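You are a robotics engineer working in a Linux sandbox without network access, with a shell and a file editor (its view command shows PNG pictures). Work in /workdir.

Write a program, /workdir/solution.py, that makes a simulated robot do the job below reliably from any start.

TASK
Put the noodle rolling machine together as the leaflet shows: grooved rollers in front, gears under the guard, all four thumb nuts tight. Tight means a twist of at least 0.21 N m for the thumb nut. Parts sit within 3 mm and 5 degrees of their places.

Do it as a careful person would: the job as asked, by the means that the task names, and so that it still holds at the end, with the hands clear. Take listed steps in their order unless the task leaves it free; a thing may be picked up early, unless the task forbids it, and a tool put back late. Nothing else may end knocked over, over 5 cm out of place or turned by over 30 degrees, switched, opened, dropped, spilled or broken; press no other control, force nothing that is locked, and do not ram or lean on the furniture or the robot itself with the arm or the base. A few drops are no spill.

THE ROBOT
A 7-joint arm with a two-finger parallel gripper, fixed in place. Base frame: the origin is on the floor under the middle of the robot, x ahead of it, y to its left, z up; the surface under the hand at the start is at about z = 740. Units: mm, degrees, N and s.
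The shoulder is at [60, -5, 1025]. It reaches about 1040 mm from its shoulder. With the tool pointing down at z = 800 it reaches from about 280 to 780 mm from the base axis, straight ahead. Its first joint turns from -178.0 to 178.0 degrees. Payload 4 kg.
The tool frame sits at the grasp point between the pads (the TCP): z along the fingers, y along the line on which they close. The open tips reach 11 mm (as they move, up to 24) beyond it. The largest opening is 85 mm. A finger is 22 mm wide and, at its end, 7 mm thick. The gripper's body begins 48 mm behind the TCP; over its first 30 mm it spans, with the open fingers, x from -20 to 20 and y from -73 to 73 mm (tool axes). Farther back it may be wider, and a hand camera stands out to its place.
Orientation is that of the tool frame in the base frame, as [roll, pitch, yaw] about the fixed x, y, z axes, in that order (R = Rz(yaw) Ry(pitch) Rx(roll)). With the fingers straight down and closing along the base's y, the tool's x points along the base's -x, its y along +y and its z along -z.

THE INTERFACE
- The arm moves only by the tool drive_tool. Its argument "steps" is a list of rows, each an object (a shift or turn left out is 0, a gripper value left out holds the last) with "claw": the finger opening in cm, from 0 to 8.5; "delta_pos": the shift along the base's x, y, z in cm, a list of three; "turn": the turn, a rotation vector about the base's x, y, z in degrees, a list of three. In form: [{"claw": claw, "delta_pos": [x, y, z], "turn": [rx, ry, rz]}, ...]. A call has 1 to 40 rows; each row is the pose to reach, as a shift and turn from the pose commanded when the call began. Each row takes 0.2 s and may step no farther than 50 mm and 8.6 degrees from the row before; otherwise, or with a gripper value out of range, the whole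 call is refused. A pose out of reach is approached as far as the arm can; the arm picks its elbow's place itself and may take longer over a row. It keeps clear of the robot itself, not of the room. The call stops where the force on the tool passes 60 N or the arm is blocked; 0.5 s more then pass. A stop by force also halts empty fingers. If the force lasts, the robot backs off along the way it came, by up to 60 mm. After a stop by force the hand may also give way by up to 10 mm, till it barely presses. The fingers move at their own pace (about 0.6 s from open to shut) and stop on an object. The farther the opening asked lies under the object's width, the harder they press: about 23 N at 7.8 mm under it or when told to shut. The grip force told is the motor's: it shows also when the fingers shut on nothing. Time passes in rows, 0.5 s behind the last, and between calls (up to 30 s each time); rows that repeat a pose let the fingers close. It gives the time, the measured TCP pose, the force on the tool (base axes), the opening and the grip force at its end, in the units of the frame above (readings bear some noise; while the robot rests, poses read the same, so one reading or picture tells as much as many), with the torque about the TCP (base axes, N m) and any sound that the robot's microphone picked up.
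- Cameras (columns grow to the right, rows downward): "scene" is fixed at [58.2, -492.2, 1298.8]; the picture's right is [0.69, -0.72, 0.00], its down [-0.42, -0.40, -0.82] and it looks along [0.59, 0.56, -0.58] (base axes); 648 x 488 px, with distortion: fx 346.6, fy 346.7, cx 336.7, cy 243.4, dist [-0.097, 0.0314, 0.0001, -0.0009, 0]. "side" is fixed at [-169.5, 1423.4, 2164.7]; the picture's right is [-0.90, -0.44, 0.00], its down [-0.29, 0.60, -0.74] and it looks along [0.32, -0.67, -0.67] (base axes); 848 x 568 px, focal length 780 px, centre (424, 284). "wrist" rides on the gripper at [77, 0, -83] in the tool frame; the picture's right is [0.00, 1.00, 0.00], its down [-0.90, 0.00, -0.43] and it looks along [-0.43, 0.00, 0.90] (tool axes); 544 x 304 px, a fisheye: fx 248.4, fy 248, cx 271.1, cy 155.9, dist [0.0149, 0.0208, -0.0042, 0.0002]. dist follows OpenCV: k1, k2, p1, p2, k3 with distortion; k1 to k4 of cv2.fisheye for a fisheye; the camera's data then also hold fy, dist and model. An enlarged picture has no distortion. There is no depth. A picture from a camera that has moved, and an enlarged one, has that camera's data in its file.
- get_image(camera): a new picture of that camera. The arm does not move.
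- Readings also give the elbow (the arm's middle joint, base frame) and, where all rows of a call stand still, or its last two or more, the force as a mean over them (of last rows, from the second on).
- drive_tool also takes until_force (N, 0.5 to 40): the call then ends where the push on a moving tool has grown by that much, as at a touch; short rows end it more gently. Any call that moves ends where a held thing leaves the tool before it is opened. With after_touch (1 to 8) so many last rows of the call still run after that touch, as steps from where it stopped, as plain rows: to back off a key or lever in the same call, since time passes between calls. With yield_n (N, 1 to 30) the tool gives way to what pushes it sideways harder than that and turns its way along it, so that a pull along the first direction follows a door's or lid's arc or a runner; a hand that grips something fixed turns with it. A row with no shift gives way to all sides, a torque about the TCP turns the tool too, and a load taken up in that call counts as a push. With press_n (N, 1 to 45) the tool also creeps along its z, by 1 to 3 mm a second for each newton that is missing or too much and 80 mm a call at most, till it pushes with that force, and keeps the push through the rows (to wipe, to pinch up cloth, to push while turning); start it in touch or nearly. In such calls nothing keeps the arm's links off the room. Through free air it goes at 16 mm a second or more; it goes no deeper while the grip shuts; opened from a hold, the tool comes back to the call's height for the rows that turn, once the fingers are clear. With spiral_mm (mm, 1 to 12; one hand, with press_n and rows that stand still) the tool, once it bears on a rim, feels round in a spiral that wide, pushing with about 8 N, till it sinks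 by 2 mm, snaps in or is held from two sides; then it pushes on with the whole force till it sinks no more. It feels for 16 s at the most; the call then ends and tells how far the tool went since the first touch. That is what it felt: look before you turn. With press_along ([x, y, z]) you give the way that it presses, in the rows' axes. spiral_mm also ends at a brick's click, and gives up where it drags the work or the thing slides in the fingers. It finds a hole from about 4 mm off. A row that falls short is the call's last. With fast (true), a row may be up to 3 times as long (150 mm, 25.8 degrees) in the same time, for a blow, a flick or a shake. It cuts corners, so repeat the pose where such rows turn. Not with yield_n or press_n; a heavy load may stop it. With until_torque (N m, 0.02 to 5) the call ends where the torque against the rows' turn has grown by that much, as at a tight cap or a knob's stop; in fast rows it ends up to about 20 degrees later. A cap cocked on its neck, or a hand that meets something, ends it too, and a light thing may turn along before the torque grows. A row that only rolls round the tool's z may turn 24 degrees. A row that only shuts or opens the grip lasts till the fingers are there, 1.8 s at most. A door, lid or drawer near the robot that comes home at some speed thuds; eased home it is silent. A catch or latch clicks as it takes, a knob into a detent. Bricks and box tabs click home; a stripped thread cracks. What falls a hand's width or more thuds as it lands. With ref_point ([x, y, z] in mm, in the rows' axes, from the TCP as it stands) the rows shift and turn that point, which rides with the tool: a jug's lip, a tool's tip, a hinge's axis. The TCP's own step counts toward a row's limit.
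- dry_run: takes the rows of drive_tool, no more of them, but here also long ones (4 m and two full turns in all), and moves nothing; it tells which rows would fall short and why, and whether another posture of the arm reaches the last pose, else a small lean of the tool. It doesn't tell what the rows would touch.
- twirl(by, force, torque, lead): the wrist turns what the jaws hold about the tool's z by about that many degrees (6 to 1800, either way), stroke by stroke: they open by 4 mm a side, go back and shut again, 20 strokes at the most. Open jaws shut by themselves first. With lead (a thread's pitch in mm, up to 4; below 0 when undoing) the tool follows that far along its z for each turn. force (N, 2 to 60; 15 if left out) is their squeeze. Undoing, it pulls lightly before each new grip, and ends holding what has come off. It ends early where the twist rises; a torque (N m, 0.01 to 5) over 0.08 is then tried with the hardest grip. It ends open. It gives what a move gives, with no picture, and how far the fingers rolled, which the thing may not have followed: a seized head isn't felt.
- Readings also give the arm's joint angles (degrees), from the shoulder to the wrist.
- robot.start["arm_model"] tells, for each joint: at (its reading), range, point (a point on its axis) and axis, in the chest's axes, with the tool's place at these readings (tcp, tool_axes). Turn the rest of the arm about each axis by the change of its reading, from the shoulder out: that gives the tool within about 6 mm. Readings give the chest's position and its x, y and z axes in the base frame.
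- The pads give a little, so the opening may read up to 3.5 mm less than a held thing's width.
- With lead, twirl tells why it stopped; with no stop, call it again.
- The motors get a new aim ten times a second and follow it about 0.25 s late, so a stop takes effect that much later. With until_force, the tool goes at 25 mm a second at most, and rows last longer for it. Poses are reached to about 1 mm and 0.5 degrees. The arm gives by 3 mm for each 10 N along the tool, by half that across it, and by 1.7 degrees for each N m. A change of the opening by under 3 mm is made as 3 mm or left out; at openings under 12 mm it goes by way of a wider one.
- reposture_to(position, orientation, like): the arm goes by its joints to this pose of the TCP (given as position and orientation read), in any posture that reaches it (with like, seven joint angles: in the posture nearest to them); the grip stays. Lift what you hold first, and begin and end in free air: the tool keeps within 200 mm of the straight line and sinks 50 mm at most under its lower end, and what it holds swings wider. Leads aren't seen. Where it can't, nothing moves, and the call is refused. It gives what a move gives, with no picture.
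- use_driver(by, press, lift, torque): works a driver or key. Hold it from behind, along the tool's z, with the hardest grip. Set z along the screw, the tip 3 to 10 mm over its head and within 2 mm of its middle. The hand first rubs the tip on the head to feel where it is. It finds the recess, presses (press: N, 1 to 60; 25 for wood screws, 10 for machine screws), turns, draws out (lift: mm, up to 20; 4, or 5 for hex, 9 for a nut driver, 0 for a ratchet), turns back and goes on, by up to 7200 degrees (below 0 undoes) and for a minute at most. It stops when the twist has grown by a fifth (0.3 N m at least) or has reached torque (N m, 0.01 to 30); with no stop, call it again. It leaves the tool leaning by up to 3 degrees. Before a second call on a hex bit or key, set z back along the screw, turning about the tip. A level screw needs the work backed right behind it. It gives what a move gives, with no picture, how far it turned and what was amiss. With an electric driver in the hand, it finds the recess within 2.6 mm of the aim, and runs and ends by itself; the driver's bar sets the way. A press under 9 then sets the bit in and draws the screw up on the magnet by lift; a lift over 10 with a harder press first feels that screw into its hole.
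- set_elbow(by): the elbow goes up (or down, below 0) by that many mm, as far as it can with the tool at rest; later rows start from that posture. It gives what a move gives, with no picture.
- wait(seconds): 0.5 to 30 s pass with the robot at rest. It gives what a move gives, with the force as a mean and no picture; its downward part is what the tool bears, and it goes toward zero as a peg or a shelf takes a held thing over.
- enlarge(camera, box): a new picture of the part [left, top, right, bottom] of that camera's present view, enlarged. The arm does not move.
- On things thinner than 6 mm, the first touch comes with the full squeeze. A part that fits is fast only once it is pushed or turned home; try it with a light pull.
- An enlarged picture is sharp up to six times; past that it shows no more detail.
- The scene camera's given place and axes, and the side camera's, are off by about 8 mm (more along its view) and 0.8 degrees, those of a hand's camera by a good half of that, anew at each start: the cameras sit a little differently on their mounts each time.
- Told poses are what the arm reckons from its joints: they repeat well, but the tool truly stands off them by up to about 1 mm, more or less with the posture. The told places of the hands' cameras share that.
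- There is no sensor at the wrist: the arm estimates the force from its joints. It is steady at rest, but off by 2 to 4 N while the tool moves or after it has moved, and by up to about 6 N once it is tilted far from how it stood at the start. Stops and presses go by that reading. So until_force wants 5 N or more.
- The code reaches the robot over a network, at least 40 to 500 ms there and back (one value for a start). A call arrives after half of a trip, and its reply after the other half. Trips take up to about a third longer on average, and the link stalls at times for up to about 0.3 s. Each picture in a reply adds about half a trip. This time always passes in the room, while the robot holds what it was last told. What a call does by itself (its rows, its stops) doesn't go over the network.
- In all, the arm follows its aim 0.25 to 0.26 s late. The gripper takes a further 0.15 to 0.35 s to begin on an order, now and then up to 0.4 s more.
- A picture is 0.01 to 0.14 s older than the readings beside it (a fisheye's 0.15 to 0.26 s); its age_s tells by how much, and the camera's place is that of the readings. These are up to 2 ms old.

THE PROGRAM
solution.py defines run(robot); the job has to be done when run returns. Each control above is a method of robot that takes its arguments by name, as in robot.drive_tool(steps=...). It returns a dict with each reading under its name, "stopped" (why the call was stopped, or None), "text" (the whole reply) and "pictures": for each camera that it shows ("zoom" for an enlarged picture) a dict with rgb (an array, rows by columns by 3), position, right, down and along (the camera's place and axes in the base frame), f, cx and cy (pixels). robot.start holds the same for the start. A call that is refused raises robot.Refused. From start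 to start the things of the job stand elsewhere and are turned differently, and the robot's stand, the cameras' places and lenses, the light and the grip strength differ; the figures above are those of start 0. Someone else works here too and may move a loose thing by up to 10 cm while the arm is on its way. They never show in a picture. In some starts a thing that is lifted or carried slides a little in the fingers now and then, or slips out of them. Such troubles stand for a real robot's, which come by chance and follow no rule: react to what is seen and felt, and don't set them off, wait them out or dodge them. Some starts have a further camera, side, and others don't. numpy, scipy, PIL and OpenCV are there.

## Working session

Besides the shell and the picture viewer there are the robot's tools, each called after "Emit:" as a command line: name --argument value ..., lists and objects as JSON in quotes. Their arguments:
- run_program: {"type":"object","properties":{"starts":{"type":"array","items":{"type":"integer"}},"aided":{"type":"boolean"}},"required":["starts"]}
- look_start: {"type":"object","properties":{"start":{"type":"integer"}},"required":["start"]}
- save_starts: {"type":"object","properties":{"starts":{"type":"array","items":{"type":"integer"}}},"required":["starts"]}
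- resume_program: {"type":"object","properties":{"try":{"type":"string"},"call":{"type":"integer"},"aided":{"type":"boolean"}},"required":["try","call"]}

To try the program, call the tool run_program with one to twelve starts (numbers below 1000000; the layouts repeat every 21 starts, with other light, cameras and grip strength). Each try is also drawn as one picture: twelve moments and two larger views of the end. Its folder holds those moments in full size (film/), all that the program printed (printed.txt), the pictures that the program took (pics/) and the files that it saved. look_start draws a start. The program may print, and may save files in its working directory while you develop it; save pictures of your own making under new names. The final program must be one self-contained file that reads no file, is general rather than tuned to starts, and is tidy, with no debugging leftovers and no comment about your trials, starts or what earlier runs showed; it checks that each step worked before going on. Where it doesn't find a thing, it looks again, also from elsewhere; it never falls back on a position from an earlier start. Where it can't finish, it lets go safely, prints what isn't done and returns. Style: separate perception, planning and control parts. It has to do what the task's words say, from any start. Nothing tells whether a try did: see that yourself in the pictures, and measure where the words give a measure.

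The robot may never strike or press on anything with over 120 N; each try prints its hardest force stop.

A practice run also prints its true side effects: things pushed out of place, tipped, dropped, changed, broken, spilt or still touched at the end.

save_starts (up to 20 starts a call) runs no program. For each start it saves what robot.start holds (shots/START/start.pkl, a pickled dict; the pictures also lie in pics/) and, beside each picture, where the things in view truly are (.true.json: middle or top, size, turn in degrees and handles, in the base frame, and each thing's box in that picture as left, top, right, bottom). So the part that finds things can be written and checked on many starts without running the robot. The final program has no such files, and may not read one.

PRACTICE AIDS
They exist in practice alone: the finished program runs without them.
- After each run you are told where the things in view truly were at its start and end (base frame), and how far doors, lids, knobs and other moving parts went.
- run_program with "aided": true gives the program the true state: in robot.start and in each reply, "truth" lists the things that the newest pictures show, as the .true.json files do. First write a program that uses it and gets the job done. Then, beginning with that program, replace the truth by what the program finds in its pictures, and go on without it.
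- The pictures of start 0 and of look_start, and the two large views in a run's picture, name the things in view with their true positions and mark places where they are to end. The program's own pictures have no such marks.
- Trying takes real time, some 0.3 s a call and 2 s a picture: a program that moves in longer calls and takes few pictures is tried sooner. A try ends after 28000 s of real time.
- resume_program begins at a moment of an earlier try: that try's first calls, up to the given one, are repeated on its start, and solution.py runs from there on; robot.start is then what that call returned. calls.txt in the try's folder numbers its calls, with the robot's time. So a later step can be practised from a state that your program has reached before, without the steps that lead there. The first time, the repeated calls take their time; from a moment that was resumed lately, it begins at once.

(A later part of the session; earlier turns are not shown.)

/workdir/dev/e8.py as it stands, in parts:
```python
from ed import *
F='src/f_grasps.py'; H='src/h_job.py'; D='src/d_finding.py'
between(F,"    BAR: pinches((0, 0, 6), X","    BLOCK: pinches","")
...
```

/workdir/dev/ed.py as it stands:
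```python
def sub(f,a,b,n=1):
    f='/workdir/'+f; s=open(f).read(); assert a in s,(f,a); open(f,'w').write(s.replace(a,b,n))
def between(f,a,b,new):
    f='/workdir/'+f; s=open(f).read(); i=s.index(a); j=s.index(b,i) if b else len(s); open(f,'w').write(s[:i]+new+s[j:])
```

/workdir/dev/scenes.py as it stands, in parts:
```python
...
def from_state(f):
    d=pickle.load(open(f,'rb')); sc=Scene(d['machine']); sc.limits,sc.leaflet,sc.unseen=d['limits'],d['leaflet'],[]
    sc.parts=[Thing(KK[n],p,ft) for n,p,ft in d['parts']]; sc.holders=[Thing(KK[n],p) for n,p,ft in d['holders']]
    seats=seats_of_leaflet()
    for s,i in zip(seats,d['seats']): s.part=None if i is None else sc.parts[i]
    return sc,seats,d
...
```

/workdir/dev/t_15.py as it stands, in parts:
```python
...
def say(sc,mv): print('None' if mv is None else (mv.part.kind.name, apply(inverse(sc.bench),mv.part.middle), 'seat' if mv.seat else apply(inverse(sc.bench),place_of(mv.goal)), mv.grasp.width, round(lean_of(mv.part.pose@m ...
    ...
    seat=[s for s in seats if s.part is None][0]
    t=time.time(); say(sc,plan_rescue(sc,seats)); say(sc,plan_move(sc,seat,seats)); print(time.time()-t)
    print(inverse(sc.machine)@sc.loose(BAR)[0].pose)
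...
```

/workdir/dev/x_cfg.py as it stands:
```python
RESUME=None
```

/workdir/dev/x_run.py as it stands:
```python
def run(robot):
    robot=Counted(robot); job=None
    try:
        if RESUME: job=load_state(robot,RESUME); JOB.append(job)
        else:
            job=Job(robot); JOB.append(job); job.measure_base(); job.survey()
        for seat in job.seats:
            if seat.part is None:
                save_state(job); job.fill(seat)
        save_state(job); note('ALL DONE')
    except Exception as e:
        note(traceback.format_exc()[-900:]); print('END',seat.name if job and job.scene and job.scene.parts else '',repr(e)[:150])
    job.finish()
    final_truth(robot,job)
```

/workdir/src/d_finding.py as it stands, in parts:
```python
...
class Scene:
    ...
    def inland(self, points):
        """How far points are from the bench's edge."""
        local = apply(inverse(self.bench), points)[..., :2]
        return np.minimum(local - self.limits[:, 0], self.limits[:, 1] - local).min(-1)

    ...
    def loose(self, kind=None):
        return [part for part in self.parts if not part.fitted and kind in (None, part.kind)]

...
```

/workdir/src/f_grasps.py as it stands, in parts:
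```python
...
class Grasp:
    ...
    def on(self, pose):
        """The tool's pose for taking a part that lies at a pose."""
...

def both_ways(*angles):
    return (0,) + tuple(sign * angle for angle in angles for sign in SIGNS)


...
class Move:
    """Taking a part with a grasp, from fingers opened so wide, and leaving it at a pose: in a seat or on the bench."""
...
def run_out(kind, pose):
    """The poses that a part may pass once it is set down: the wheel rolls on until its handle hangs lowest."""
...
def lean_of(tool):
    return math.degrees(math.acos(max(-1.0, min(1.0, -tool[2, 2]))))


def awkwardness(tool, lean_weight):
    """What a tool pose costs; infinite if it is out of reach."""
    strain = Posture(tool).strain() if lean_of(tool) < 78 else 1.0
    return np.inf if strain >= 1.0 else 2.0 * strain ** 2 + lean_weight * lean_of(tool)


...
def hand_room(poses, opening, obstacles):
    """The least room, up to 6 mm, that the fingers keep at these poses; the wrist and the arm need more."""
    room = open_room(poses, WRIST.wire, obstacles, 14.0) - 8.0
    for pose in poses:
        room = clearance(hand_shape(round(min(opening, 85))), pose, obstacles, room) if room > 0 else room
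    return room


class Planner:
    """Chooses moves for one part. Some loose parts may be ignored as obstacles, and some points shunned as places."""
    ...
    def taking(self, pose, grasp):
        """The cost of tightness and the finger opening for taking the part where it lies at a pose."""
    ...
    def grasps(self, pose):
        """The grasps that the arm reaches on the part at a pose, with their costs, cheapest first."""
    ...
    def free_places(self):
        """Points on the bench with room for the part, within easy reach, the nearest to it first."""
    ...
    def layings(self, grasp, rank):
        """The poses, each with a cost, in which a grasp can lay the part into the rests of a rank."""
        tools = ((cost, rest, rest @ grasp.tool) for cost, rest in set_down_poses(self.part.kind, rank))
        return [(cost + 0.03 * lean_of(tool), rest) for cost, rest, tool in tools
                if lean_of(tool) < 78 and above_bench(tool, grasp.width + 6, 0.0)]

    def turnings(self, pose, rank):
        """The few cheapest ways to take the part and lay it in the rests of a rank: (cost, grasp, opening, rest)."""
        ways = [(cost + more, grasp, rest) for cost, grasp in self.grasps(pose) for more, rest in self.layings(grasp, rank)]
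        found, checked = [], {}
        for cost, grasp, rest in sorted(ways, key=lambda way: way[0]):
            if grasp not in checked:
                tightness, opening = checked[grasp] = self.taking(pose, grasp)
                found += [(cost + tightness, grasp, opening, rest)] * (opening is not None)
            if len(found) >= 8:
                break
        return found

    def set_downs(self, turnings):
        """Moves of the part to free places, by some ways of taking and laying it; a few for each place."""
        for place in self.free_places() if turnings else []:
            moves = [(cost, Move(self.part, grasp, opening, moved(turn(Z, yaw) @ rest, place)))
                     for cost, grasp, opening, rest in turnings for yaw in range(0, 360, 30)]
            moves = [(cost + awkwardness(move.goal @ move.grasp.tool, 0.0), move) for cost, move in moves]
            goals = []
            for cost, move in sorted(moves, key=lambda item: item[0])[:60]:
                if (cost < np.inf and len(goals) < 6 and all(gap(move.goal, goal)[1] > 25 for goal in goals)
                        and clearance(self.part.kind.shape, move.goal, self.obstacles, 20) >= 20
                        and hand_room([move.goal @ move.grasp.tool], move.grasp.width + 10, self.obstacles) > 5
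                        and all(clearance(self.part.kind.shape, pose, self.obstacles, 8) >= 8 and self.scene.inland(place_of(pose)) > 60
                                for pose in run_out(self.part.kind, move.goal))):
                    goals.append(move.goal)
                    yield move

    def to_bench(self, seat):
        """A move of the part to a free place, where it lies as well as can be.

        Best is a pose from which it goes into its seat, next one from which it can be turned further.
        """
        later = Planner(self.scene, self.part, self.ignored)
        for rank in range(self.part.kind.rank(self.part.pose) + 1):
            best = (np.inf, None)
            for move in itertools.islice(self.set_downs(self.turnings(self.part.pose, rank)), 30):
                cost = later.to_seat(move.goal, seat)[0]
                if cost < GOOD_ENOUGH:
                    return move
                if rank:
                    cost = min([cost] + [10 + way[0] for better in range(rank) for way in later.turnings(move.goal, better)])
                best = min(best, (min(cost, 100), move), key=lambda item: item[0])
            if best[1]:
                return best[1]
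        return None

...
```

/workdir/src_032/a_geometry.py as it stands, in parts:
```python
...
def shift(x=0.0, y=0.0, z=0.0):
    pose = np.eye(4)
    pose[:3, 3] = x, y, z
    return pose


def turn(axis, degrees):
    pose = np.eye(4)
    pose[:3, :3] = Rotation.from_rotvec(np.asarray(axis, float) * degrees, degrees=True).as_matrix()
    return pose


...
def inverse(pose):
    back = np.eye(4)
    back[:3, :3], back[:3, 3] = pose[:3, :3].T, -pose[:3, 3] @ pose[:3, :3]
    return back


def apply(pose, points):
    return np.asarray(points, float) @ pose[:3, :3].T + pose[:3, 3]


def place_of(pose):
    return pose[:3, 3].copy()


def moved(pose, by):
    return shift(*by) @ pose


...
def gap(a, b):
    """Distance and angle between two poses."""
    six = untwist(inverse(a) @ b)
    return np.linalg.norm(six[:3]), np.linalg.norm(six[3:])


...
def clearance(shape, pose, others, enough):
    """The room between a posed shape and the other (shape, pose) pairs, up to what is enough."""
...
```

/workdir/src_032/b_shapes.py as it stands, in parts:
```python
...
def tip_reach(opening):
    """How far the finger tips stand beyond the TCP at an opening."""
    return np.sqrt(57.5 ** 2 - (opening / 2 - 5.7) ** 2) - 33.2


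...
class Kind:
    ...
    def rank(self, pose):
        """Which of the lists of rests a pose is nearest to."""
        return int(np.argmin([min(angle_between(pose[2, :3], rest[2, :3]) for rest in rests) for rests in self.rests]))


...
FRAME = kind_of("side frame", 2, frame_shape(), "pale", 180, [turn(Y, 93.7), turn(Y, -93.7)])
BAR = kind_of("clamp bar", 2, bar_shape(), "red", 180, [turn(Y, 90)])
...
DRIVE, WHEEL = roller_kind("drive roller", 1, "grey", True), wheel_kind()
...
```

```bash
cd /workdir/dev; cat > t_15b.py <<'E'
from t_15 import *
sc,seats,d=from_state('/workdir/runs/032_start15/s/42.pkl')
w=sc.loose(WHEEL)[0]
P=Planner(sc,w,shunned=[sc.loose(FRAME)[1].middle])
t=P.turnings(w.pose,0)
pl=P.free_places()
for place in pl:
    n=[0,0,0,0,0,0]
    moves = [(cost, Move(w, grasp, opening, moved(turn(Z, yaw) @ rest, place))) for cost, grasp, opening, rest in t for yaw in range(0, 360, 30)]
    moves = [(cost + awkwardness(move.goal @ move.grasp.tool, 0.0), move) for cost, move in moves]
    for cost, move in sorted(moves, key=lambda item: item[0]):
        c=[cost<np.inf, clearance(w.kind.shape, move.goal, P.obstacles, 20) >= 20, hand_room([move.goal @ move.grasp.tool], move.grasp.width + 10, P.obstacles) > 5,
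           all(clearance(w.kind.shape, pose, P.obstacles, 8) >= 8 for pose in run_out(WHEEL,move.goal)), all(sc.inland(place_of(pose)) > 60 for pose in run_out(WHEEL,move.goal))]
        n=np.add(n,c+[all(c)])
    print(apply(inverse(sc.bench),place),n)
sc,seats,d=from_state('/workdir/runs/032_start8/s/301.pkl')
b=sc.loose(BAR)[0]; P=Planner(sc,b)
for c,g in P.grasps(b.pose):
    tool=g.on(b.pose); poses = [tool @ shift(z=-back) for back in (0, 15, 35, 60)]
    r=hand_room(poses,g.width+6,P.obstacles)
    if r>-3: print(round(c,1),g.width,apply(g.tool,tip_reach(g.width)*Z),round(lean_of(tool)),round(r,1),P.taking(b.pose,g),len(P.layings(g,0)),len(P.layings(g,1)))
E
OMP_NUM_THREADS=1 python t_15b.py
```

```text
[-155.05  164.95    0.  ] [88  8 96  8 24  0]
[-155.05 -525.05    0.  ] [88 96 96 64  0  0]
[-155.05  524.95    0.  ] [10 96 96 88  0  0]
[-155.05   74.95    0.  ] [84 72 96 32 24  0]
[-65.05 524.95   0.  ] [ 0 96 96 80 24  0]
[ 174.95 -495.05    0.  ] [ 0 96 96 80 64  0]
[-125.05 -435.05    0.  ] [88  0 96  8 56  0]
[ 24.95 524.95   0.  ] [ 0 96 96 80 24  0]
[-125.05  -15.05    0.  ] [88  0 92  0 64  0]
[-125.05  254.95    0.  ] [88  0 96  0 64  0]
[ 264.95 -495.05    0.  ] [ 0 96 82 72 40  0]
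[-65.05 194.95   0.  ] [88  0 96  0 88  0]
[ -35.05 -495.05    0.  ] [86 16 96  0 64  0]
[294.95 254.95   0.  ] [ 0 96 46 32 56  0]
[114.95 524.95   0.  ] [ 0 96 96 80 24  0]
[204.95 524.95   0.  ] [ 0 96 96 80 24  0]
[-155.05  434.95    0.  ] [56  8 96 24 24  0]
[ -5.05 434.95   0.  ] [ 4 32 96 32 88  0]
7.7 17.8 [  0.   -21.72   9.28] 13 -2.1 (inf, None) 2 0
8.8 12 [3.28 3.28 6.  ] 55 1.6 (np.float64(2.589418567663376), 26.0) 0 2
9.1 17.8 [  0.   -46.72   9.28] 13 -1.8 (inf, None) 2 0
10.1 12 [ 1.   25.58  6.  ] 62 -2.1 (inf, None) 0 2
10.4 12 [3.28 3.28 6.  ] 55 -0.8 (inf, None) 0 2
10.8 12 [ 3.28 53.28  6.  ] 55 -2.8 (inf, None) 0 2
11.1 12 [ 1.   50.58  6.  ] 62 -2.6 (inf, None) 0 2
12.1 12 [ 3.28 53.28  6.  ] 55 -2.8 (inf, None) 0 2
12.5 12 [-1.65 49.56  6.  ] 70 -2.6 (inf, None) 0 2
```

```bash
cd /workdir/dev; cat > e9.py <<'E'
from ed import *
F='src/f_grasps.py'; H='src/h_job.py'; D='src/d_finding.py'
between(F,'    def turnings(self','    def set_downs(','''    def turnings(self, pose, rank):
        """The ways, cheapest first, to take the part and lay it in the rests of a rank: (cost, grasp, opening, rest)."""
        ways = [(cost + more, grasp, rest) for cost, grasp in self.grasps(pose) for more, rest in self.layings(grasp, rank)]
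        taking = functools.cache(lambda grasp: self.taking(pose, grasp))
        for cost, grasp, rest in sorted(ways, key=lambda way: way[0]):
            tightness, opening = taking(grasp)
            if opening is not None:
                yield cost + tightness, grasp, opening, rest

''')
between(F,'    def set_downs(','    def to_bench(','''    def has_room(self, move):
        """Whether the part and the hand have room where a move ends, and the part wherever it may roll from there."""
        kind = self.part.kind
        return (clearance(kind.shape, move.goal, self.obstacles, 20) >= 20
                and hand_room([move.goal @ move.grasp.tool], move.grasp.width + 10, self.obstacles) > 5
                and all(self.scene.inland(place_of(pose)) > 60 and clearance(kind.shape, pose, self.obstacles, 8) >= 8
                        for pose in run_out(kind, move.goal)))

    def set_downs(self, turnings):
        """Some moves of the part to free places, by the first few of the turnings that give any."""
        places, turnings, found = self.free_places(), iter(turnings), []
        for few in (first_of(turnings, 8) for _ in range(8)):
            for place in places:
                moves = [(cost, Move(self.part, grasp, opening, moved(turn(Z, yaw) @ rest, place)))
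                         for cost, grasp, opening, rest in few for yaw in range(0, 360, 30)]
                moves, here = [(cost + awkwardness(move.goal @ move.grasp.tool, 0.0), move) for cost, move in moves], []
                for cost, move in sorted(moves, key=lambda item: item[0])[:40] * (len(found) < 30):
                    if cost < np.inf and len(here) < 6 and all(gap(move.goal, old.goal)[1] > 25 for old in here) and self.has_room(move):
                        here.append(move)
                found += here
            if found:
                break
        return found

''')
sub(F,"            for move in itertools.islice(self.set_downs(self.turnings(self.part.pose, rank)), 30):","            for move in self.set_downs(self.turnings(self.part.pose, rank)):")
sub(F,"        for rank in range(self.part.kind.rank(self.part.pose) + 1):","        for rank in range(len(self.part.kind.rests) if self.part.perched else self.part.kind.rank(self.part.pose) + 1):")
sub(F,"for way in later.turnings(move.goal, better)])","for way in first_of(later.turnings(move.goal, better), 8)])")
sub(F,"def both_ways(",'''def first_of(items, count):
    return list(itertools.islice(items, count))


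def both_ways(''')
sub('dev/t_15.py',"    t=time.time(); say(sc,plan_rescue","    sc.loose(BAR)[0].perched=True\n    t=time.time(); say(sc,plan_rescue")
E
python e9.py; OMP_NUM_THREADS=1 python t_15.py | cut -c1-200; cat t_plan.py x_dev.py
```

```text
('hand wheel', array([-27.27, 119.14,  39.9 ]), array([-76.4 , 521.91,  41.9 ]), 16, 1, 40, array([ 0., -1., -0.]), 0)
1.9272522926330566
None
('clamp bar', array([ 78.04, 125.08,  53.88]), array([  -0.68, -278.33,    8.9 ]), 12, 55, 45, array([ 1.,  0., -0.]), 0)
1.2504429817199707
[[ -0.25  -0.73   0.64  74.22]
 [  0.95  -0.32   0.01 125.06]
 [  0.2    0.61   0.77  35.1 ]
 [  0.     0.     0.     1.  ]]
0.9326768780899968 [68.92  0.26 -4.81 -0.15  6.9   0.15] 1.406095266342163
('clamp bar', array([-125.42, -188.61,    5.89]), array([-125.42, -188.61,   -0.11]), 17.8, 7, 7, array([-0., -0.,  1.]), 0.0)
from scenes import *
KN={k.name:k for k in PARTS}
def synth(i,sign):
    bases=pickle.load(open('bases.pkl','rb')); ref=scene_of(0); M=level_frame(bases[i]) if isinstance(bases[i],np.ndarray) else level_frame(bases[i][0])
    M[2,3]=754; sc=Scene(M); sc.limits=ref.limits; sc.unseen=[]; sc.leaflet=M@inverse(ref.machine)@ref.leaflet
    for n,T in truth_poses(i):
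        if KN[n] in(WHEEL,GUARD,FEED_TABLE):
            if sign: c=apply(T,KN[n].shape.middle); T=shift(*c)@turn(Z,180)@shift(*-c)@T
            sc.parts.append(Thing(KN[n],T))
    return sc
def play(sc,tag,late):
    seats=seats_of_leaflet(); out=f'{tag}: '
    if late:
        sc.parts=[p for p in sc.parts if p.kind in(WHEEL,GUARD,FEED_TABLE)]
        for s in seats[:-3]: s.part=Thing(s.kind,sc.machine@s.pose,True); sc.parts.append(s.part)
    for seat in seats:
        for k in range(5):
            if seat.part: break
            if not sc.loose(seat.kind): out+=f' [{seat.name} missing]'; break
            t0=time.time(); m=plan_move(sc,seat,seats); dt=time.time()-t0
            if m is None: out+=f' [{seat.name} NONE {dt:.0f}s]'; break
            a,b=m.grasp.on(m.part.pose),m.goal@m.grasp.tool
            la,lb=lean_of(a),lean_of(b)
            if m.seat is None or la>20 or lb>20 or dt>2 or m.opening-m.grasp.width<9: out+=f' [{seat.name}: {m.part.kind.name+"->bench" if m.seat is None else ""} w{m.grasp.width:.0f}+{m.opening-m.grasp.width:.0f} c{m.grasp.cost:.1f} sk{m.grasp.skew:.0f} lean {la:.0f}/{lb:.0f} {dt:.0f}s]'
            m.part.pose=m.goal
            if m.seat: m.part.pose=sc.machine@seat.nominal(sc.machine,m.goal); m.part.fitted=True; seat.part=m.part
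    print(out,flush=True)
if __name__=='__main__':
  late='late' in sys.argv
  for i in [int(a) for a in sys.argv[1:] if a!='late']:
    sc=scene_of(i)
    if sc: play(sc,i,late)
    else:
        for sign in(0,1): play(synth(i,sign),f'{i}/{sign}',True)
import pickle, os, traceback
np.set_printoptions(precision=2, suppress=True, linewidth=250)
COUNT=[0]; CALLS=[0]; LOG=[]
def note(*a):
    LOG.append(' '.join(str(x) for x in a)); open('log.txt','a').write('[%d] %s\n'%(CALLS[0],LOG[-1].replace('stopped in row','row').replace('the force on the tool changed by as much as was asked; the commanded pose now lies on the row\'s line, as far along as the tool got','force')))
KINDS={k.name:k for k in PARTS+[RACK,STAND]}
SHAPES={id(k.shape):k.name for k in KINDS.values()}; SHAPES[id(BASE)]='base'; SHAPES[id(LEAFLET)]='leaflet'
def dump(tag,views,bodies,others=()):
    os.makedirs('d',exist_ok=True)
    for v in views:
        COUNT[0]+=1; name='d/%03d_%d_%s'%(COUNT[0],CALLS[0],tag)
        pk=lambda L:[(SHAPES.get(id(s)),p) for s,p in L if id(s) in SHAPES]
        pickle.dump(dict(png=cv2.imencode('.png',v.rgb)[1],f=v.focal,c=v.centre,pose=v.pose,gain=v.gain,tool=v.screens[0][1],opening=2*abs(v.screens[0][0].solids[2].middle[1])-7.3,bodies=pk(bodies),others=pk(others)),open(name+'.pkl','wb'))
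JOB=[]; TR={}
def track(t):
    job=JOB[0]; M=job.scene.machine
    for k in (t['things'] if isinstance(t,dict) else t):
        if k['name'] not in KINDS: continue
        c=apply(inverse(M),k['centre']); d,s=min(((c-apply(s.pose,s.kind.shape.middle),s) for s in job.seats if s.kind.name==k['name']),key=lambda x:np.linalg.norm(x[0]))
        if np.linalg.norm(d)<9 and ('roller' in s.name or s.kind in (GUARD,WHEEL,FEED_TABLE)) and TR.get(s.name)!=k['centre']:
            TR[s.name]=k['centre']; open('track.txt','a').write('%d %s %s %s\n'%(CALLS[0],s.name,d.round(1),k.get('yaw')))
class Counted:
    def __init__(s,r): s.r=r; s.start=r.start; s.Refused=r.Refused
    def __getattr__(s,n):
        f=getattr(s.r,n)
        def g(**k):
            CALLS[0]+=1; out=f(**k)
            snd=[l for l in out.get('text','').splitlines() if 'sound' in l.lower() or 'heard' in l.lower()]
            if snd: note('   SOUND',snd)
            if 'joint angles' in out and n!='enlarge': open('q.txt','a').write('%d %s t=%.1f %s %s q=%s el=%s F=%s w=%s %s\n'%(CALLS[0],n,out['time_s'],out['position'],out['orientation'],out['joint angles'],out['elbow'],out['force'],out['gripper_width'],out['stopped'] or ''))
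            if out.get('truth') and JOB and JOB[0].scene and JOB[0].scene.leaflet is not None: track(out['truth'])
            return out
        return g
def save_state(job):
    sc=job.scene; idx={id(p):i for i,p in enumerate(sc.parts)}
    os.makedirs('s',exist_ok=True)
    pickle.dump(dict(machine=sc.machine,limits=sc.limits,leaflet=sc.leaflet,parts=[(p.kind.name,p.pose,p.fitted) for p in sc.parts],perched=[p.perched for p in sc.parts],holders=[(p.kind.name,p.pose,False) for p in sc.holders],
        seats=[idx.get(id(s.part)) for s in job.seats],mount=job.camera.mount,gain=job.camera.gain,lens={**job.camera.lens,'rgb':np.zeros(job.camera.lens['rgb'].shape[:2]+(0,))},last_seen={k.name:v for k,v in sc.last_seen.items()},reply={k:v for k,v in job.arm.reply.items() if k!='pictures'},calls=CALLS[0]),open('s/%d.pkl'%CALLS[0],'wb'))
def load_state(robot,path):
    d=pickle.load(open(path,'rb')); job=Job.__new__(Job); job.arm=Arm(robot); job.arm.reply=robot.start if 'joint angles' in robot.start else d['reply']
    cam=job.camera=HandCamera.__new__(HandCamera); cam.arm,cam.lens,cam.mount,cam.gain=job.arm,d['lens'],d['mount'],d['gain']
    sc=job.scene=Scene(d['machine']); sc.limits,sc.leaflet,sc.unseen=d['limits'],d['leaflet'],[]
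    sc.parts=[Thing(KINDS[n],p,f) for n,p,f in d['parts']]; sc.holders=[Thing(KINDS[n],p) for n,p,f in d['holders']]
    for p,k in zip(sc.parts,d.get('perched',[])): p.perched=k
    sc.last_seen={KINDS[k]:v for k,v in d.get('last_seen',{}).items()}
    job.seats=seats_of_leaflet(); job.held=job.hold=None
    for s,i in zip(job.seats,d['seats']): s.part=None if i is None else sc.parts[i]
    CALLS[0]=d['calls']
    return job
def final_truth(robot,job):
    T={}
    for cam in ('scene','wrist','side'):
        try: r=robot.get_image(camera=cam)
        except Exception: continue
        t=r.get('truth') or []
        for k in (t['things'] if isinstance(t,dict) else t): T[(k['name'],tuple(k['centre']))]=k
    if not T or not job.scene: return
    M=job.scene.machine; rows=[]
    for k in T.values():
        if k['name'] not in KINDS: continue
        c=apply(inverse(M),k['centre']); d,s=min(((c-apply(s.pose,s.kind.shape.middle),s) for s in job.seats if s.kind.name==k['name']),key=lambda x:np.linalg.norm(x[0])); rows.append((s.name,d,k['centre']))
    m=np.median([d for _,d,_ in rows],axis=0)
    note('TRUTH n=%d bias'%len(rows),m.round(1),[(n,(d-m).round(1).tolist() if np.linalg.norm(d)<20 else c) for n,d,c in rows if np.linalg.norm(d-m)>1.7])
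```

```bash
cd /workdir/runs; ls 032_start1 | head -30; ls 032_start1/film | head -30; cat 032_start1/printed.txt | cut -c1-200 | head; cd ../dev; cat b.sh build.py; OMP_NUM_THREADS=1 timeout 500 python t_plan.py 0 5 8 11 12 15 2>&1 | cut -c1-700
```

```text
calls.txt
d
film
film.png
log.txt
pics
printed.txt
q.txt
s
solution.py
track.txt
00_0s.png
01_37s.png
02_119s.png
03_175s.png
04_255s.png
05_355s.png
06_547s.png
07_758s.png
08_937s.png
09_1102s.png
10_1356s.png
11_1430s.png
calib 8 8 [-24.11  -0.    -3.2    0.69   0.4   -0.83   2.85   0.22 -12.23   0.15   0.4    0.46] rms 1.02
calib 8 8 [-0.01  0.02  0.05  0.01  0.01  0.   -0.05  0.02 -0.04  0.    0.01  0.  ] rms 1.03
Trying again: the gear guard slipped out of the fingers.
#!/bin/bash
# b.sh [runfile] [state]
cd /workdir; echo "RESUME=$([ -n "$2" ] && echo "'/workdir/runs/$2'" || echo None)" > dev/x_cfg.py; python dev/build.py dev/x_dev.py dev/x_cfg.py dev/${1:-x_run.py}
import glob,sys,re
final='final' in sys.argv
parts=[open(f).read() for f in sorted(glob.glob('/workdir/src/[a-y]_*.py'))]
extra=[a for a in sys.argv[1:] if a.endswith('.py')]
s=''.join(parts)+''.join('\n\n'+open(e).read() for e in extra)
if final: s=''.join(l for l in s.splitlines(True) if not l.rstrip().endswith('# DEV'))
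open('/workdir/solution.py','w').write(s); compile(s,'solution.py','exec'); print(len(s.splitlines()),'lines')
0:  [feed table: feed table->bench w3+14 c5.5 sk0 lean 30/30 1s] [feed table:  w53+14 c0.0 sk0 lean 30/30 0s] [hand wheel: hand wheel->bench w16+35 c3.8 sk-30 lean 37/10 2s]
5:  [rear right block: bearing block->bench w22+9 c1.2 sk0 lean 0/0 3s] [feed table: feed table->bench w53+14 c0.0 sk0 lean 60/60 1s] [feed table:  w53+14 c0.0 sk0 lean 30/30 0s] [hand wheel:  w16+14 c0.0 sk0 lean 28/0 0s]
8:  [feed table: feed table->bench w3+14 c5.5 sk0 lean 30/30 1s] [feed table:  w53+14 c0.0 sk0 lean 30/30 0s] [gear guard: gear guard->bench w19+14 c0.0 sk0 lean 20/20 0s]
11:  [feed table: feed table->bench w3+14 c5.5 sk0 lean 30/30 1s] [feed table:  w53+14 c0.0 sk0 lean 30/30 0s]
12:  [front left block:  w25+14 c0.0 sk0 lean 0/0 3s] [rear left block:  w25+14 c0.0 sk0 lean 0/0 3s] [front right block: bearing block->bench w22+14 c1.0 sk0 lean 0/0 5s] [rear right block: bearing block->bench w22+14 c1.4 sk0 lean 15/15 3s] [feed table: feed table->bench w3+24 c7.4 sk-15 lean 30/30 1s] [feed table:  w53+14 c0.0 sk0 lean 30/30 0s] [hand wheel:  w16+14 c0.0 sk0 lean 28/0 0s]
15:  [left frame: hand wheel->bench w16+14 c0.0 sk0 lean 1/40 2s] [feed table: feed table->bench w53+14 c0.0 sk0 lean 60/60 1s] [feed table:  w53+14 c0.0 sk0 lean 30/30 0s] [gear guard: gear guard->bench w19+14 c0.0 sk0 lean 20/20 0s] [hand wheel:  w16+14 c0.0 sk0 lean 45/0 0s]
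```

```bash
cd /workdir/dev; ./b.sh x_run.py
```

```text
2488 lines
```

Emit:
run_program --starts '[8,15,26,32,33,23,34]' --aided true

```text
start 8: the program ran to its end; ended at 1750 s after 676 calls; force stops 0; side effects: none; picture: runs/033_start8/film.png
truly, at the start (base frame, mm): side frame middle [545.0, 346.0, 787.0], turned 55.0 degrees; clamp bar middle [286.0, 357.0, 746.0], turned 81.0 degrees; side frame middle [741.0, 202.0, 787.0], turned -85.0 degrees; clamp bar middle [398.0, 273.0, 746.0], turned 139.0 degrees; grooved roller middle [36.0, 596.0, 764.0], turned -46.0 degrees; grooved roller middle [80.0, 640.0, 764.0], turned -46.0 degrees; smooth roller middle [125.0, 683.0, 764.0], turned -46.0 degrees; drive roller middle [158.0, 737.0, 764.0], turned -46.0 degrees; bearing block middle [499.0, 195.0, 751.0], turned 105.0 degrees; bearing block middle [568.0, 423.0, 751.0], turned 40.0 degrees; bearing block middle [655.0, 391.0, 751.0], turned -118.0 degrees; bearing block middle [674.0, 20.0, 751.0], turned 6.0 degrees; gear guard middle [769.0, 382.0, 786.0], turned 113.0 degrees; feed table middle [235.0, 844.0, 771.0], turned 26.0 degrees; hand wheel middle [277.0, 630.0, 782.0], turned 47.0 degrees; thumb nut middle [508.0, 133.0, 747.0], turned -49.0 degrees
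truly, at the end (base frame, mm): side frame middle [297.0, 551.0, 801.0], turned 135.0 degrees; clamp bar middle [410.0, 440.0, 854.0], turned 135.0 degrees; side frame middle [409.0, 439.0, 801.0], turned -45.0 degrees; clamp bar middle [298.0, 552.0, 854.0], turned 135.0 degrees; grooved roller middle [335.0, 471.0, 819.0], turned -45.0 degrees; grooved roller middle [336.0, 471.0, 788.0], turned -45.0 degrees; smooth roller middle [378.0, 514.0, 788.0], turned -45.0 degrees; drive roller middle [368.0, 524.0, 820.0], turned -45.0 degrees; bearing block middle [275.0, 530.0, 836.0], turned 135.0 degrees; bearing block middle [387.0, 418.0, 836.0], turned 135.0 degrees; bearing block middle [431.0, 460.0, 836.0], turned -45.0 degrees; bearing block middle [318.0, 572.0, 836.0], turned -45.0 degrees; gear guard middle [431.0, 417.0, 800.0], turned -45.0 degrees; feed table middle [408.0, 549.0, 785.0], turned 135.0 degrees; hand wheel middle [289.0, 603.0, 819.0], turned -45.0 degrees; thumb nut middle [363.0, 392.0, 868.0], turned 78.0 degrees
calib 8 8 [-4.3   0.32  2.    0.21  0.76 -0.8   2.77 -1.4  -5.65 -0.33 -0.24  0.29] rms 1.33
calib 8 8 [ 0.01  0.01 -0.08  0.01  0.01 -0.06  0.05 -0.15  0.09 -0.02 -0.01  0.05] rms 0.84
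Trying again: the grasp on the bearing block failed.
Trying again: the bearing block slipped out of the fingers.

start 15: the program ran to its end; ended at 1710 s after 695 calls; force stops 0; side effects: none; picture: runs/033_start15/film.png
truly, at the start (base frame, mm): side frame middle [567.0, 360.0, 787.0], turned -77.0 degrees; clamp bar middle [293.0, 343.0, 746.0], turned -134.0 degrees; side frame middle [702.0, 218.0, 787.0], turned -142.0 degrees; clamp bar middle [429.0, 231.0, 746.0], turned 69.0 degrees; grooved roller middle [29.0, 612.0, 764.0], turned -57.0 degrees; grooved roller middle [81.0, 646.0, 764.0], turned -57.0 degrees; smooth roller middle [133.0, 680.0, 764.0], turned -57.0 degrees; drive roller middle [176.0, 727.0, 764.0], turned -57.0 degrees; bearing block middle [615.0, 207.0, 751.0], turned 134.0 degrees; bearing block middle [643.0, 99.0, 751.0], turned -44.0 degrees; bearing block middle [493.0, 277.0, 751.0], turned -171.0 degrees; bearing block middle [449.0, 105.0, 751.0], turned 121.0 degrees; gear guard middle [751.0, 407.0, 786.0], turned -63.0 degrees; feed table middle [238.0, 873.0, 771.0], turned 117.0 degrees; hand wheel middle [250.0, 560.0, 782.0], turned 139.0 degrees; thumb nut middle [494.0, 133.0, 747.0], turned -53.0 degrees
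truly, at the end (base frame, mm): side frame middle [298.0, 551.0, 801.0], turned -45.0 degrees; clamp bar middle [409.0, 440.0, 854.0], turned -45.0 degrees; side frame middle [410.0, 439.0, 801.0], turned -45.0 degrees; clamp bar middle [298.0, 551.0, 854.0], turned 135.0 degrees; grooved roller middle [335.0, 472.0, 788.0], turned -45.0 degrees; grooved roller middle [335.0, 470.0, 819.0], turned -45.0 degrees; smooth roller middle [378.0, 514.0, 788.0], turned -45.0 degrees; drive roller middle [368.0, 524.0, 819.0], turned -45.0 degrees; bearing block middle [431.0, 461.0, 836.0], turned 135.0 degrees; bearing block middle [319.0, 573.0, 836.0], turned -45.0 degrees; bearing block middle [277.0, 530.0, 836.0], turned -45.0 degrees; bearing block middle [388.0, 418.0, 836.0], turned 135.0 degrees; gear guard middle [432.0, 417.0, 800.0], turned -45.0 degrees; feed table middle [409.0, 550.0, 785.0], turned 134.0 degrees; hand wheel middle [289.0, 604.0, 819.0], turned -45.0 degrees; thumb nut middle [456.0, 486.0, 868.0], turned 90.0 degrees
calib 8 8 [ 4.62  5.57  4.65  0.32 -0.34 -0.16  3.66 -0.86  3.24  0.22 -0.33 -0.06] rms 0.85
calib 8 8 [-0.   -0.    0.   -0.01 -0.    0.   -0.    0.02  0.    0.    0.   -0.  ] rms 0.84
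Trying again: the hand wheel isn't where it was.
Trying again: the smooth roller slipped out of the fingers.
Trying again: the grasp on the bearing block failed.
Trying again: the thumb nut slipped out of the fingers.
Trying again: the feed table slipped out of the fingers.

start 26: the program ran to its end; ended at 1933 s after 774 calls; force stops 0; side effects: none; picture: runs/033_start26/film.png
truly, at the start (base frame, mm): side frame middle [679.0, -290.0, 787.0], turned -57.0 degrees; clamp bar middle [414.0, -169.0, 746.0], turned 157.0 degrees; side frame middle [460.0, -413.0, 787.0], turned -142.0 degrees; clamp bar middle [290.0, -309.0, 746.0], turned -16.0 degrees; grooved roller middle [646.0, 111.0, 764.0], turned -136.0 degrees; grooved roller middle [688.0, 66.0, 764.0], turned -136.0 degrees; smooth roller middle [731.0, 21.0, 764.0], turned -136.0 degrees; drive roller middle [785.0, -13.0, 764.0], turned -136.0 degrees; bearing block middle [394.0, -651.0, 751.0], turned -95.0 degrees; bearing block middle [486.0, -89.0, 751.0], turned 42.0 degrees; bearing block middle [437.0, -304.0, 751.0], turned -127.0 degrees; bearing block middle [367.0, -341.0, 751.0], turned 23.0 degrees; gear guard middle [437.0, -556.0, 786.0], turned -122.0 degrees; feed table middle [965.0, -164.0, 771.0], turned -40.0 degrees; hand wheel middle [809.0, -127.0, 786.0], turned -127.0 degrees; thumb nut middle [192.0, -382.0, 747.0], turned -155.0 degrees
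truly, at the end (base frame, mm): side frame middle [510.0, -268.0, 801.0], turned -135.0 degrees; clamp bar middle [510.0, -269.0, 854.0], turned -135.0 degrees; side frame middle [622.0, -156.0, 801.0], turned -135.0 degrees; clamp bar middle [622.0, -156.0, 854.0], turned -134.0 degrees; grooved roller middle [542.0, -195.0, 819.0], turned -135.0 degrees; grooved roller middle [542.0, -193.0, 788.0], turned -135.0 degrees; smooth roller middle [585.0, -235.0, 788.0], turned -135.0 degrees; drive roller middle [595.0, -225.0, 819.0], turned -135.0 degrees; bearing block middle [488.0, -247.0, 836.0], turned 45.0 degrees; bearing block middle [643.0, -178.0, 836.0], turned 45.0 degrees; bearing block middle [531.0, -290.0, 836.0], turned -135.0 degrees; bearing block middle [600.0, -135.0, 836.0], turned 45.0 degrees; gear guard middle [488.0, -290.0, 800.0], turned -135.0 degrees; feed table middle [620.0, -267.0, 785.0], turned 45.0 degrees; hand wheel middle [673.0, -147.0, 819.0], turned -135.0 degrees; thumb nut middle [556.0, -315.0, 868.0], turned -138.0 degrees
calib 8 8 [ 7.78 11.04 -5.07  0.46 -0.56 -0.08 -0.05 -3.96 -6.36  0.62 -0.32 -0.43] rms 1.0
calib 8 8 [ 0.    0.   -0.    0.    0.   -0.    0.01  0.01 -0.    0.   -0.    0.  ] rms 1.0
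Trying again: the side frame slipped out of the fingers.
Trying again: the side frame slipped out of the fingers.
Trying again: the feed table doesn't go in.
Trying again: the feed table doesn't go in.
Trying again: the feed table doesn't go in.
Trying again: the gear guard slipped out of the fingers.

start 32: the program ran to its end; ended at 461 s after 198 calls; force stops 0; side effects: none; picture: runs/033_start32/film.png
truly, at the start (base frame, mm): side frame middle [619.0, -112.0, 787.0], turned -88.0 degrees; clamp bar middle [386.0, -15.0, 746.0], turned -138.0 degrees; side frame middle [655.0, -169.0, 787.0], turned -94.0 degrees; clamp bar middle [460.0, -164.0, 746.0], turned -83.0 degrees; grooved roller middle [394.0, 481.0, 764.0], turned -106.0 degrees; grooved roller middle [454.0, 463.0, 764.0], turned -106.0 degrees; smooth roller middle [514.0, 446.0, 764.0], turned -106.0 degrees; drive roller middle [577.0, 444.0, 764.0], turned -106.0 degrees; bearing block middle [385.0, 102.0, 751.0], turned 79.0 degrees; bearing block middle [509.0, -319.0, 751.0], turned 40.0 degrees; bearing block middle [702.0, -4.0, 751.0], turned 138.0 degrees; bearing block middle [605.0, -43.0, 751.0], turned -33.0 degrees; gear guard middle [629.0, -246.0, 786.0], turned -88.0 degrees; feed table middle [764.0, 540.0, 771.0], turned 153.0 degrees; hand wheel middle [710.0, 147.0, 782.0], turned -71.0 degrees; thumb nut middle [394.0, -223.0, 747.0], turned 145.0 degrees
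truly, at the end (base frame, mm): side frame middle [550.0, 71.0, 801.0], turned -90.0 degrees; clamp bar middle [386.0, -15.0, 746.0], turned -138.0 degrees; side frame middle [550.0, 229.0, 801.0], turned -90.0 degrees; clamp bar middle [460.0, -164.0, 746.0], turned -83.0 degrees; grooved roller middle [394.0, 481.0, 764.0], turned -106.0 degrees; grooved roller middle [520.0, 146.0, 788.0], turned -90.0 degrees; smooth roller middle [577.0, 170.0, 827.0], turned -95.0 degrees; drive roller middle [577.0, 444.0, 764.0], turned -106.0 degrees; bearing block middle [385.0, 102.0, 751.0], turned 79.0 degrees; bearing block middle [509.0, -319.0, 751.0], turned 40.0 degrees; bearing block middle [702.0, -4.0, 751.0], turned 138.0 degrees; bearing block middle [605.0, -43.0, 751.0], turned -33.0 degrees; gear guard middle [629.0, -246.0, 786.0], turned -88.0 degrees; feed table middle [764.0, 540.0, 771.0], turned 153.0 degrees; hand wheel middle [710.0, 147.0, 782.0], turned -71.0 degrees; thumb nut middle [394.0, -223.0, 747.0], turned 145.0 degrees
calib 8 8 [-2.05 -7.58 -2.33 -0.24  0.08  0.06  1.55 -1.29 -7.93  0.17 -0.61  0.13] rms 1.09
calib 8 8 [ 0.01  0.04 -0.06  0.01  0.02 -0.04  0.17  0.06 -0.04  0.01 -0.02  0.05] rms 1.08
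Trying again: the smooth roller slipped out of the fingers.
END lower rear roller Impasse('a smooth roller is nowhere to be seen')

start 33: the program ran to its end; ended at 1861 s after 799 calls; force stops 0; side effects: none; picture: runs/033_start33/film.png
truly, at the start (base frame, mm): side frame middle [537.0, -58.0, 787.0], turned -90.0 degrees; clamp bar middle [331.0, -108.0, 746.0], turned 11.0 degrees; side frame middle [681.0, -138.0, 787.0], turned -92.0 degrees; clamp bar middle [384.0, -105.0, 746.0], turned 0.0 degrees; grooved roller middle [341.0, 420.0, 764.0], turned -96.0 degrees; grooved roller middle [403.0, 413.0, 764.0], turned -96.0 degrees; smooth roller middle [465.0, 406.0, 764.0], turned -96.0 degrees; drive roller middle [528.0, 415.0, 764.0], turned -96.0 degrees; bearing block middle [497.0, -13.0, 751.0], turned -10.0 degrees; bearing block middle [415.0, 4.0, 751.0], turned -91.0 degrees; bearing block middle [566.0, -9.0, 751.0], turned -70.0 degrees; bearing block middle [464.0, -283.0, 751.0], turned 55.0 degrees; gear guard middle [565.0, -279.0, 786.0], turned 170.0 degrees; feed table middle [770.0, 547.0, 771.0], turned 152.0 degrees; hand wheel middle [666.0, 430.0, 786.0], turned -101.0 degrees; thumb nut middle [347.0, -229.0, 747.0], turned -96.0 degrees
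truly, at the end (base frame, mm): side frame middle [500.0, 229.0, 801.0], turned -90.0 degrees; clamp bar middle [499.0, 72.0, 854.0], turned 90.0 degrees; side frame middle [500.0, 71.0, 801.0], turned -90.0 degrees; clamp bar middle [500.0, 230.0, 854.0], turned -90.0 degrees; grooved roller middle [470.0, 146.0, 788.0], turned -90.0 degrees; grooved roller middle [470.0, 146.0, 819.0], turned -90.0 degrees; smooth roller middle [531.0, 146.0, 788.0], turned -90.0 degrees; drive roller middle [530.0, 162.0, 819.0], turned -90.0 degrees; bearing block middle [530.0, 230.0, 836.0], turned -90.0 degrees; bearing block middle [470.0, 71.0, 836.0], turned -90.0 degrees; bearing block middle [530.0, 70.0, 836.0], turned 89.0 degrees; bearing block middle [470.0, 229.0, 836.0], turned 90.0 degrees; gear guard middle [565.0, -279.0, 786.0], turned 170.0 degrees; feed table middle [770.0, 547.0, 771.0], turned 152.0 degrees; hand wheel middle [666.0, 430.0, 786.0], turned -101.0 degrees; thumb nut middle [434.0, 71.0, 868.0], turned -9.0 degrees
calib 8 8 [ 4.89 -0.72 -6.63  0.19  0.28 -0.07 -1.81  2.74 -3.59  0.2   0.14 -0.34] rms 1.07
calib 8 8 [-0.02 -0.   -0.02 -0.01  0.01  0.02 -0.07 -0.03  0.02 -0.    0.01 -0.02] rms 1.04
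Trying again: the side frame slipped out of the fingers.
Trying again: the bearing block slipped out of the fingers.
Trying again: the bearing block isn't where it was.
Trying again: the bearing block has slid far in the fingers.
Trying again: the bearing block isn't where it was.
Trying again: the bearing block isn't where it was.
Trying again: the thumb nut slipped out of the fingers.
END rear right nut Impasse("the rear right nut couldn't be fitted")

start 23: the program ran to its end; ended at 1933 s after 680 calls; force stops 0; side effects: none; picture: runs/033_start23/film.png
truly, at the start (base frame, mm): side frame middle [677.0, -87.0, 787.0], turned -91.0 degrees; clamp bar middle [450.0, -25.0, 746.0], turned -2.0 degrees; side frame middle [668.0, -142.0, 787.0], turned -92.0 degrees; clamp bar middle [529.0, -106.0, 746.0], turned -155.0 degrees; grooved roller middle [429.0, 464.0, 764.0], turned -87.0 degrees; grooved roller middle [491.0, 467.0, 764.0], turned -87.0 degrees; smooth roller middle [553.0, 470.0, 764.0], turned -87.0 degrees; drive roller middle [614.0, 488.0, 764.0], turned -87.0 degrees; bearing block middle [441.0, -165.0, 751.0], turned -87.0 degrees; bearing block middle [472.0, 134.0, 751.0], turned -20.0 degrees; bearing block middle [772.0, -229.0, 751.0], turned -52.0 degrees; bearing block middle [738.0, 70.0, 751.0], turned -87.0 degrees; gear guard middle [615.0, -295.0, 786.0], turned 109.0 degrees; feed table middle [867.0, 519.0, 771.0], turned 6.0 degrees; hand wheel middle [767.0, 453.0, 754.0], turned -86.0 degrees; thumb nut middle [445.0, -225.0, 747.0], turned -120.0 degrees
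truly, at the end (base frame, mm): side frame middle [600.0, 229.0, 801.0], turned -90.0 degrees; clamp bar middle [601.0, 71.0, 854.0], turned 90.0 degrees; side frame middle [600.0, 71.0, 801.0], turned -90.0 degrees; clamp bar middle [599.0, 229.0, 854.0], turned -91.0 degrees; grooved roller middle [571.0, 146.0, 788.0], turned -90.0 degrees; grooved roller middle [570.0, 146.0, 819.0], turned -90.0 degrees; smooth roller middle [630.0, 146.0, 788.0], turned -90.0 degrees; drive roller middle [629.0, 161.0, 820.0], turned -90.0 degrees; bearing block middle [630.0, 230.0, 837.0], turned -90.0 degrees; bearing block middle [570.0, 229.0, 836.0], turned 90.0 degrees; bearing block middle [570.0, 70.0, 836.0], turned -90.0 degrees; bearing block middle [630.0, 70.0, 837.0], turned -90.0 degrees; gear guard middle [599.0, 40.0, 800.0], turned -90.0 degrees; feed table middle [677.0, 151.0, 785.0], turned 90.0 degrees; hand wheel middle [629.0, 272.0, 819.0], turned -90.0 degrees; thumb nut middle [666.0, 71.0, 868.0], turned -28.0 degrees
calib 8 8 [ 8.44  5.28 11.85  0.67 -0.03 -0.76  0.45 -1.35  6.11  0.06 -0.23  0.31] rms 0.92
calib 8 8 [ 0.   -0.   -0.   -0.   -0.   -0.    0.01  0.    0.01  0.   -0.    0.  ] rms 0.91
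Trying again: the feed table doesn't go in.
Trying again: the hand wheel isn't where it was.

start 34: the program ran to its end; ended at 1660 s after 629 calls; force stops 0; side effects: none; picture: runs/033_start34/film.png
truly, at the start (base frame, mm): side frame middle [651.0, -125.0, 787.0], turned -91.0 degrees; clamp bar middle [443.0, -68.0, 746.0], turned 19.0 degrees; side frame middle [771.0, -185.0, 787.0], turned -87.0 degrees; clamp bar middle [535.0, -144.0, 746.0], turned 6.0 degrees; grooved roller middle [435.0, 388.0, 764.0], turned -81.0 degrees; grooved roller middle [496.0, 398.0, 764.0], turned -81.0 degrees; smooth roller middle [557.0, 408.0, 764.0], turned -81.0 degrees; drive roller middle [616.0, 433.0, 764.0], turned -81.0 degrees; bearing block middle [737.0, 152.0, 751.0], turned -57.0 degrees; bearing block middle [742.0, 18.0, 751.0], turned 51.0 degrees; bearing block middle [401.0, -405.0, 751.0], turned 17.0 degrees; bearing block middle [476.0, -182.0, 751.0], turned 126.0 degrees; gear guard middle [762.0, -248.0, 786.0], turned 87.0 degrees; feed table middle [792.0, 555.0, 771.0], turned 14.0 degrees; hand wheel middle [781.0, 374.0, 782.0], turned -176.0 degrees; thumb nut middle [449.0, -272.0, 747.0], turned -98.0 degrees
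truly, at the end (base frame, mm): side frame middle [600.0, 180.0, 801.0], turned -90.0 degrees; clamp bar middle [599.0, 21.0, 854.0], turned 90.0 degrees; side frame middle [601.0, 21.0, 801.0], turned -90.0 degrees; clamp bar middle [600.0, 180.0, 854.0], turned 90.0 degrees; grooved roller middle [571.0, 96.0, 819.0], turned -90.0 degrees; grooved roller middle [570.0, 96.0, 788.0], turned -90.0 degrees; smooth roller middle [630.0, 97.0, 788.0], turned -90.0 degrees; drive roller middle [631.0, 112.0, 819.0], turned -90.0 degrees; bearing block middle [631.0, 21.0, 836.0], turned -90.0 degrees; bearing block middle [631.0, 180.0, 836.0], turned 90.0 degrees; bearing block middle [570.0, 21.0, 836.0], turned 90.0 degrees; bearing block middle [570.0, 179.0, 836.0], turned 90.0 degrees; gear guard middle [600.0, -10.0, 800.0], turned -90.0 degrees; feed table middle [678.0, 100.0, 785.0], turned -91.0 degrees; hand wheel middle [631.0, 222.0, 819.0], turned -90.0 degrees; thumb nut middle [534.0, 179.0, 868.0], turned 2.0 degrees
calib 8 8 [  3.79 -13.56   0.08  -0.45  -0.37   0.75  -1.16   1.69  -3.49   0.17   0.31   0.39] rms 1.0
calib 8 8 [ 0.    0.    0.01  0.   -0.   -0.    0.01  0.02 -0.01  0.   -0.    0.  ] rms 1.0
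```

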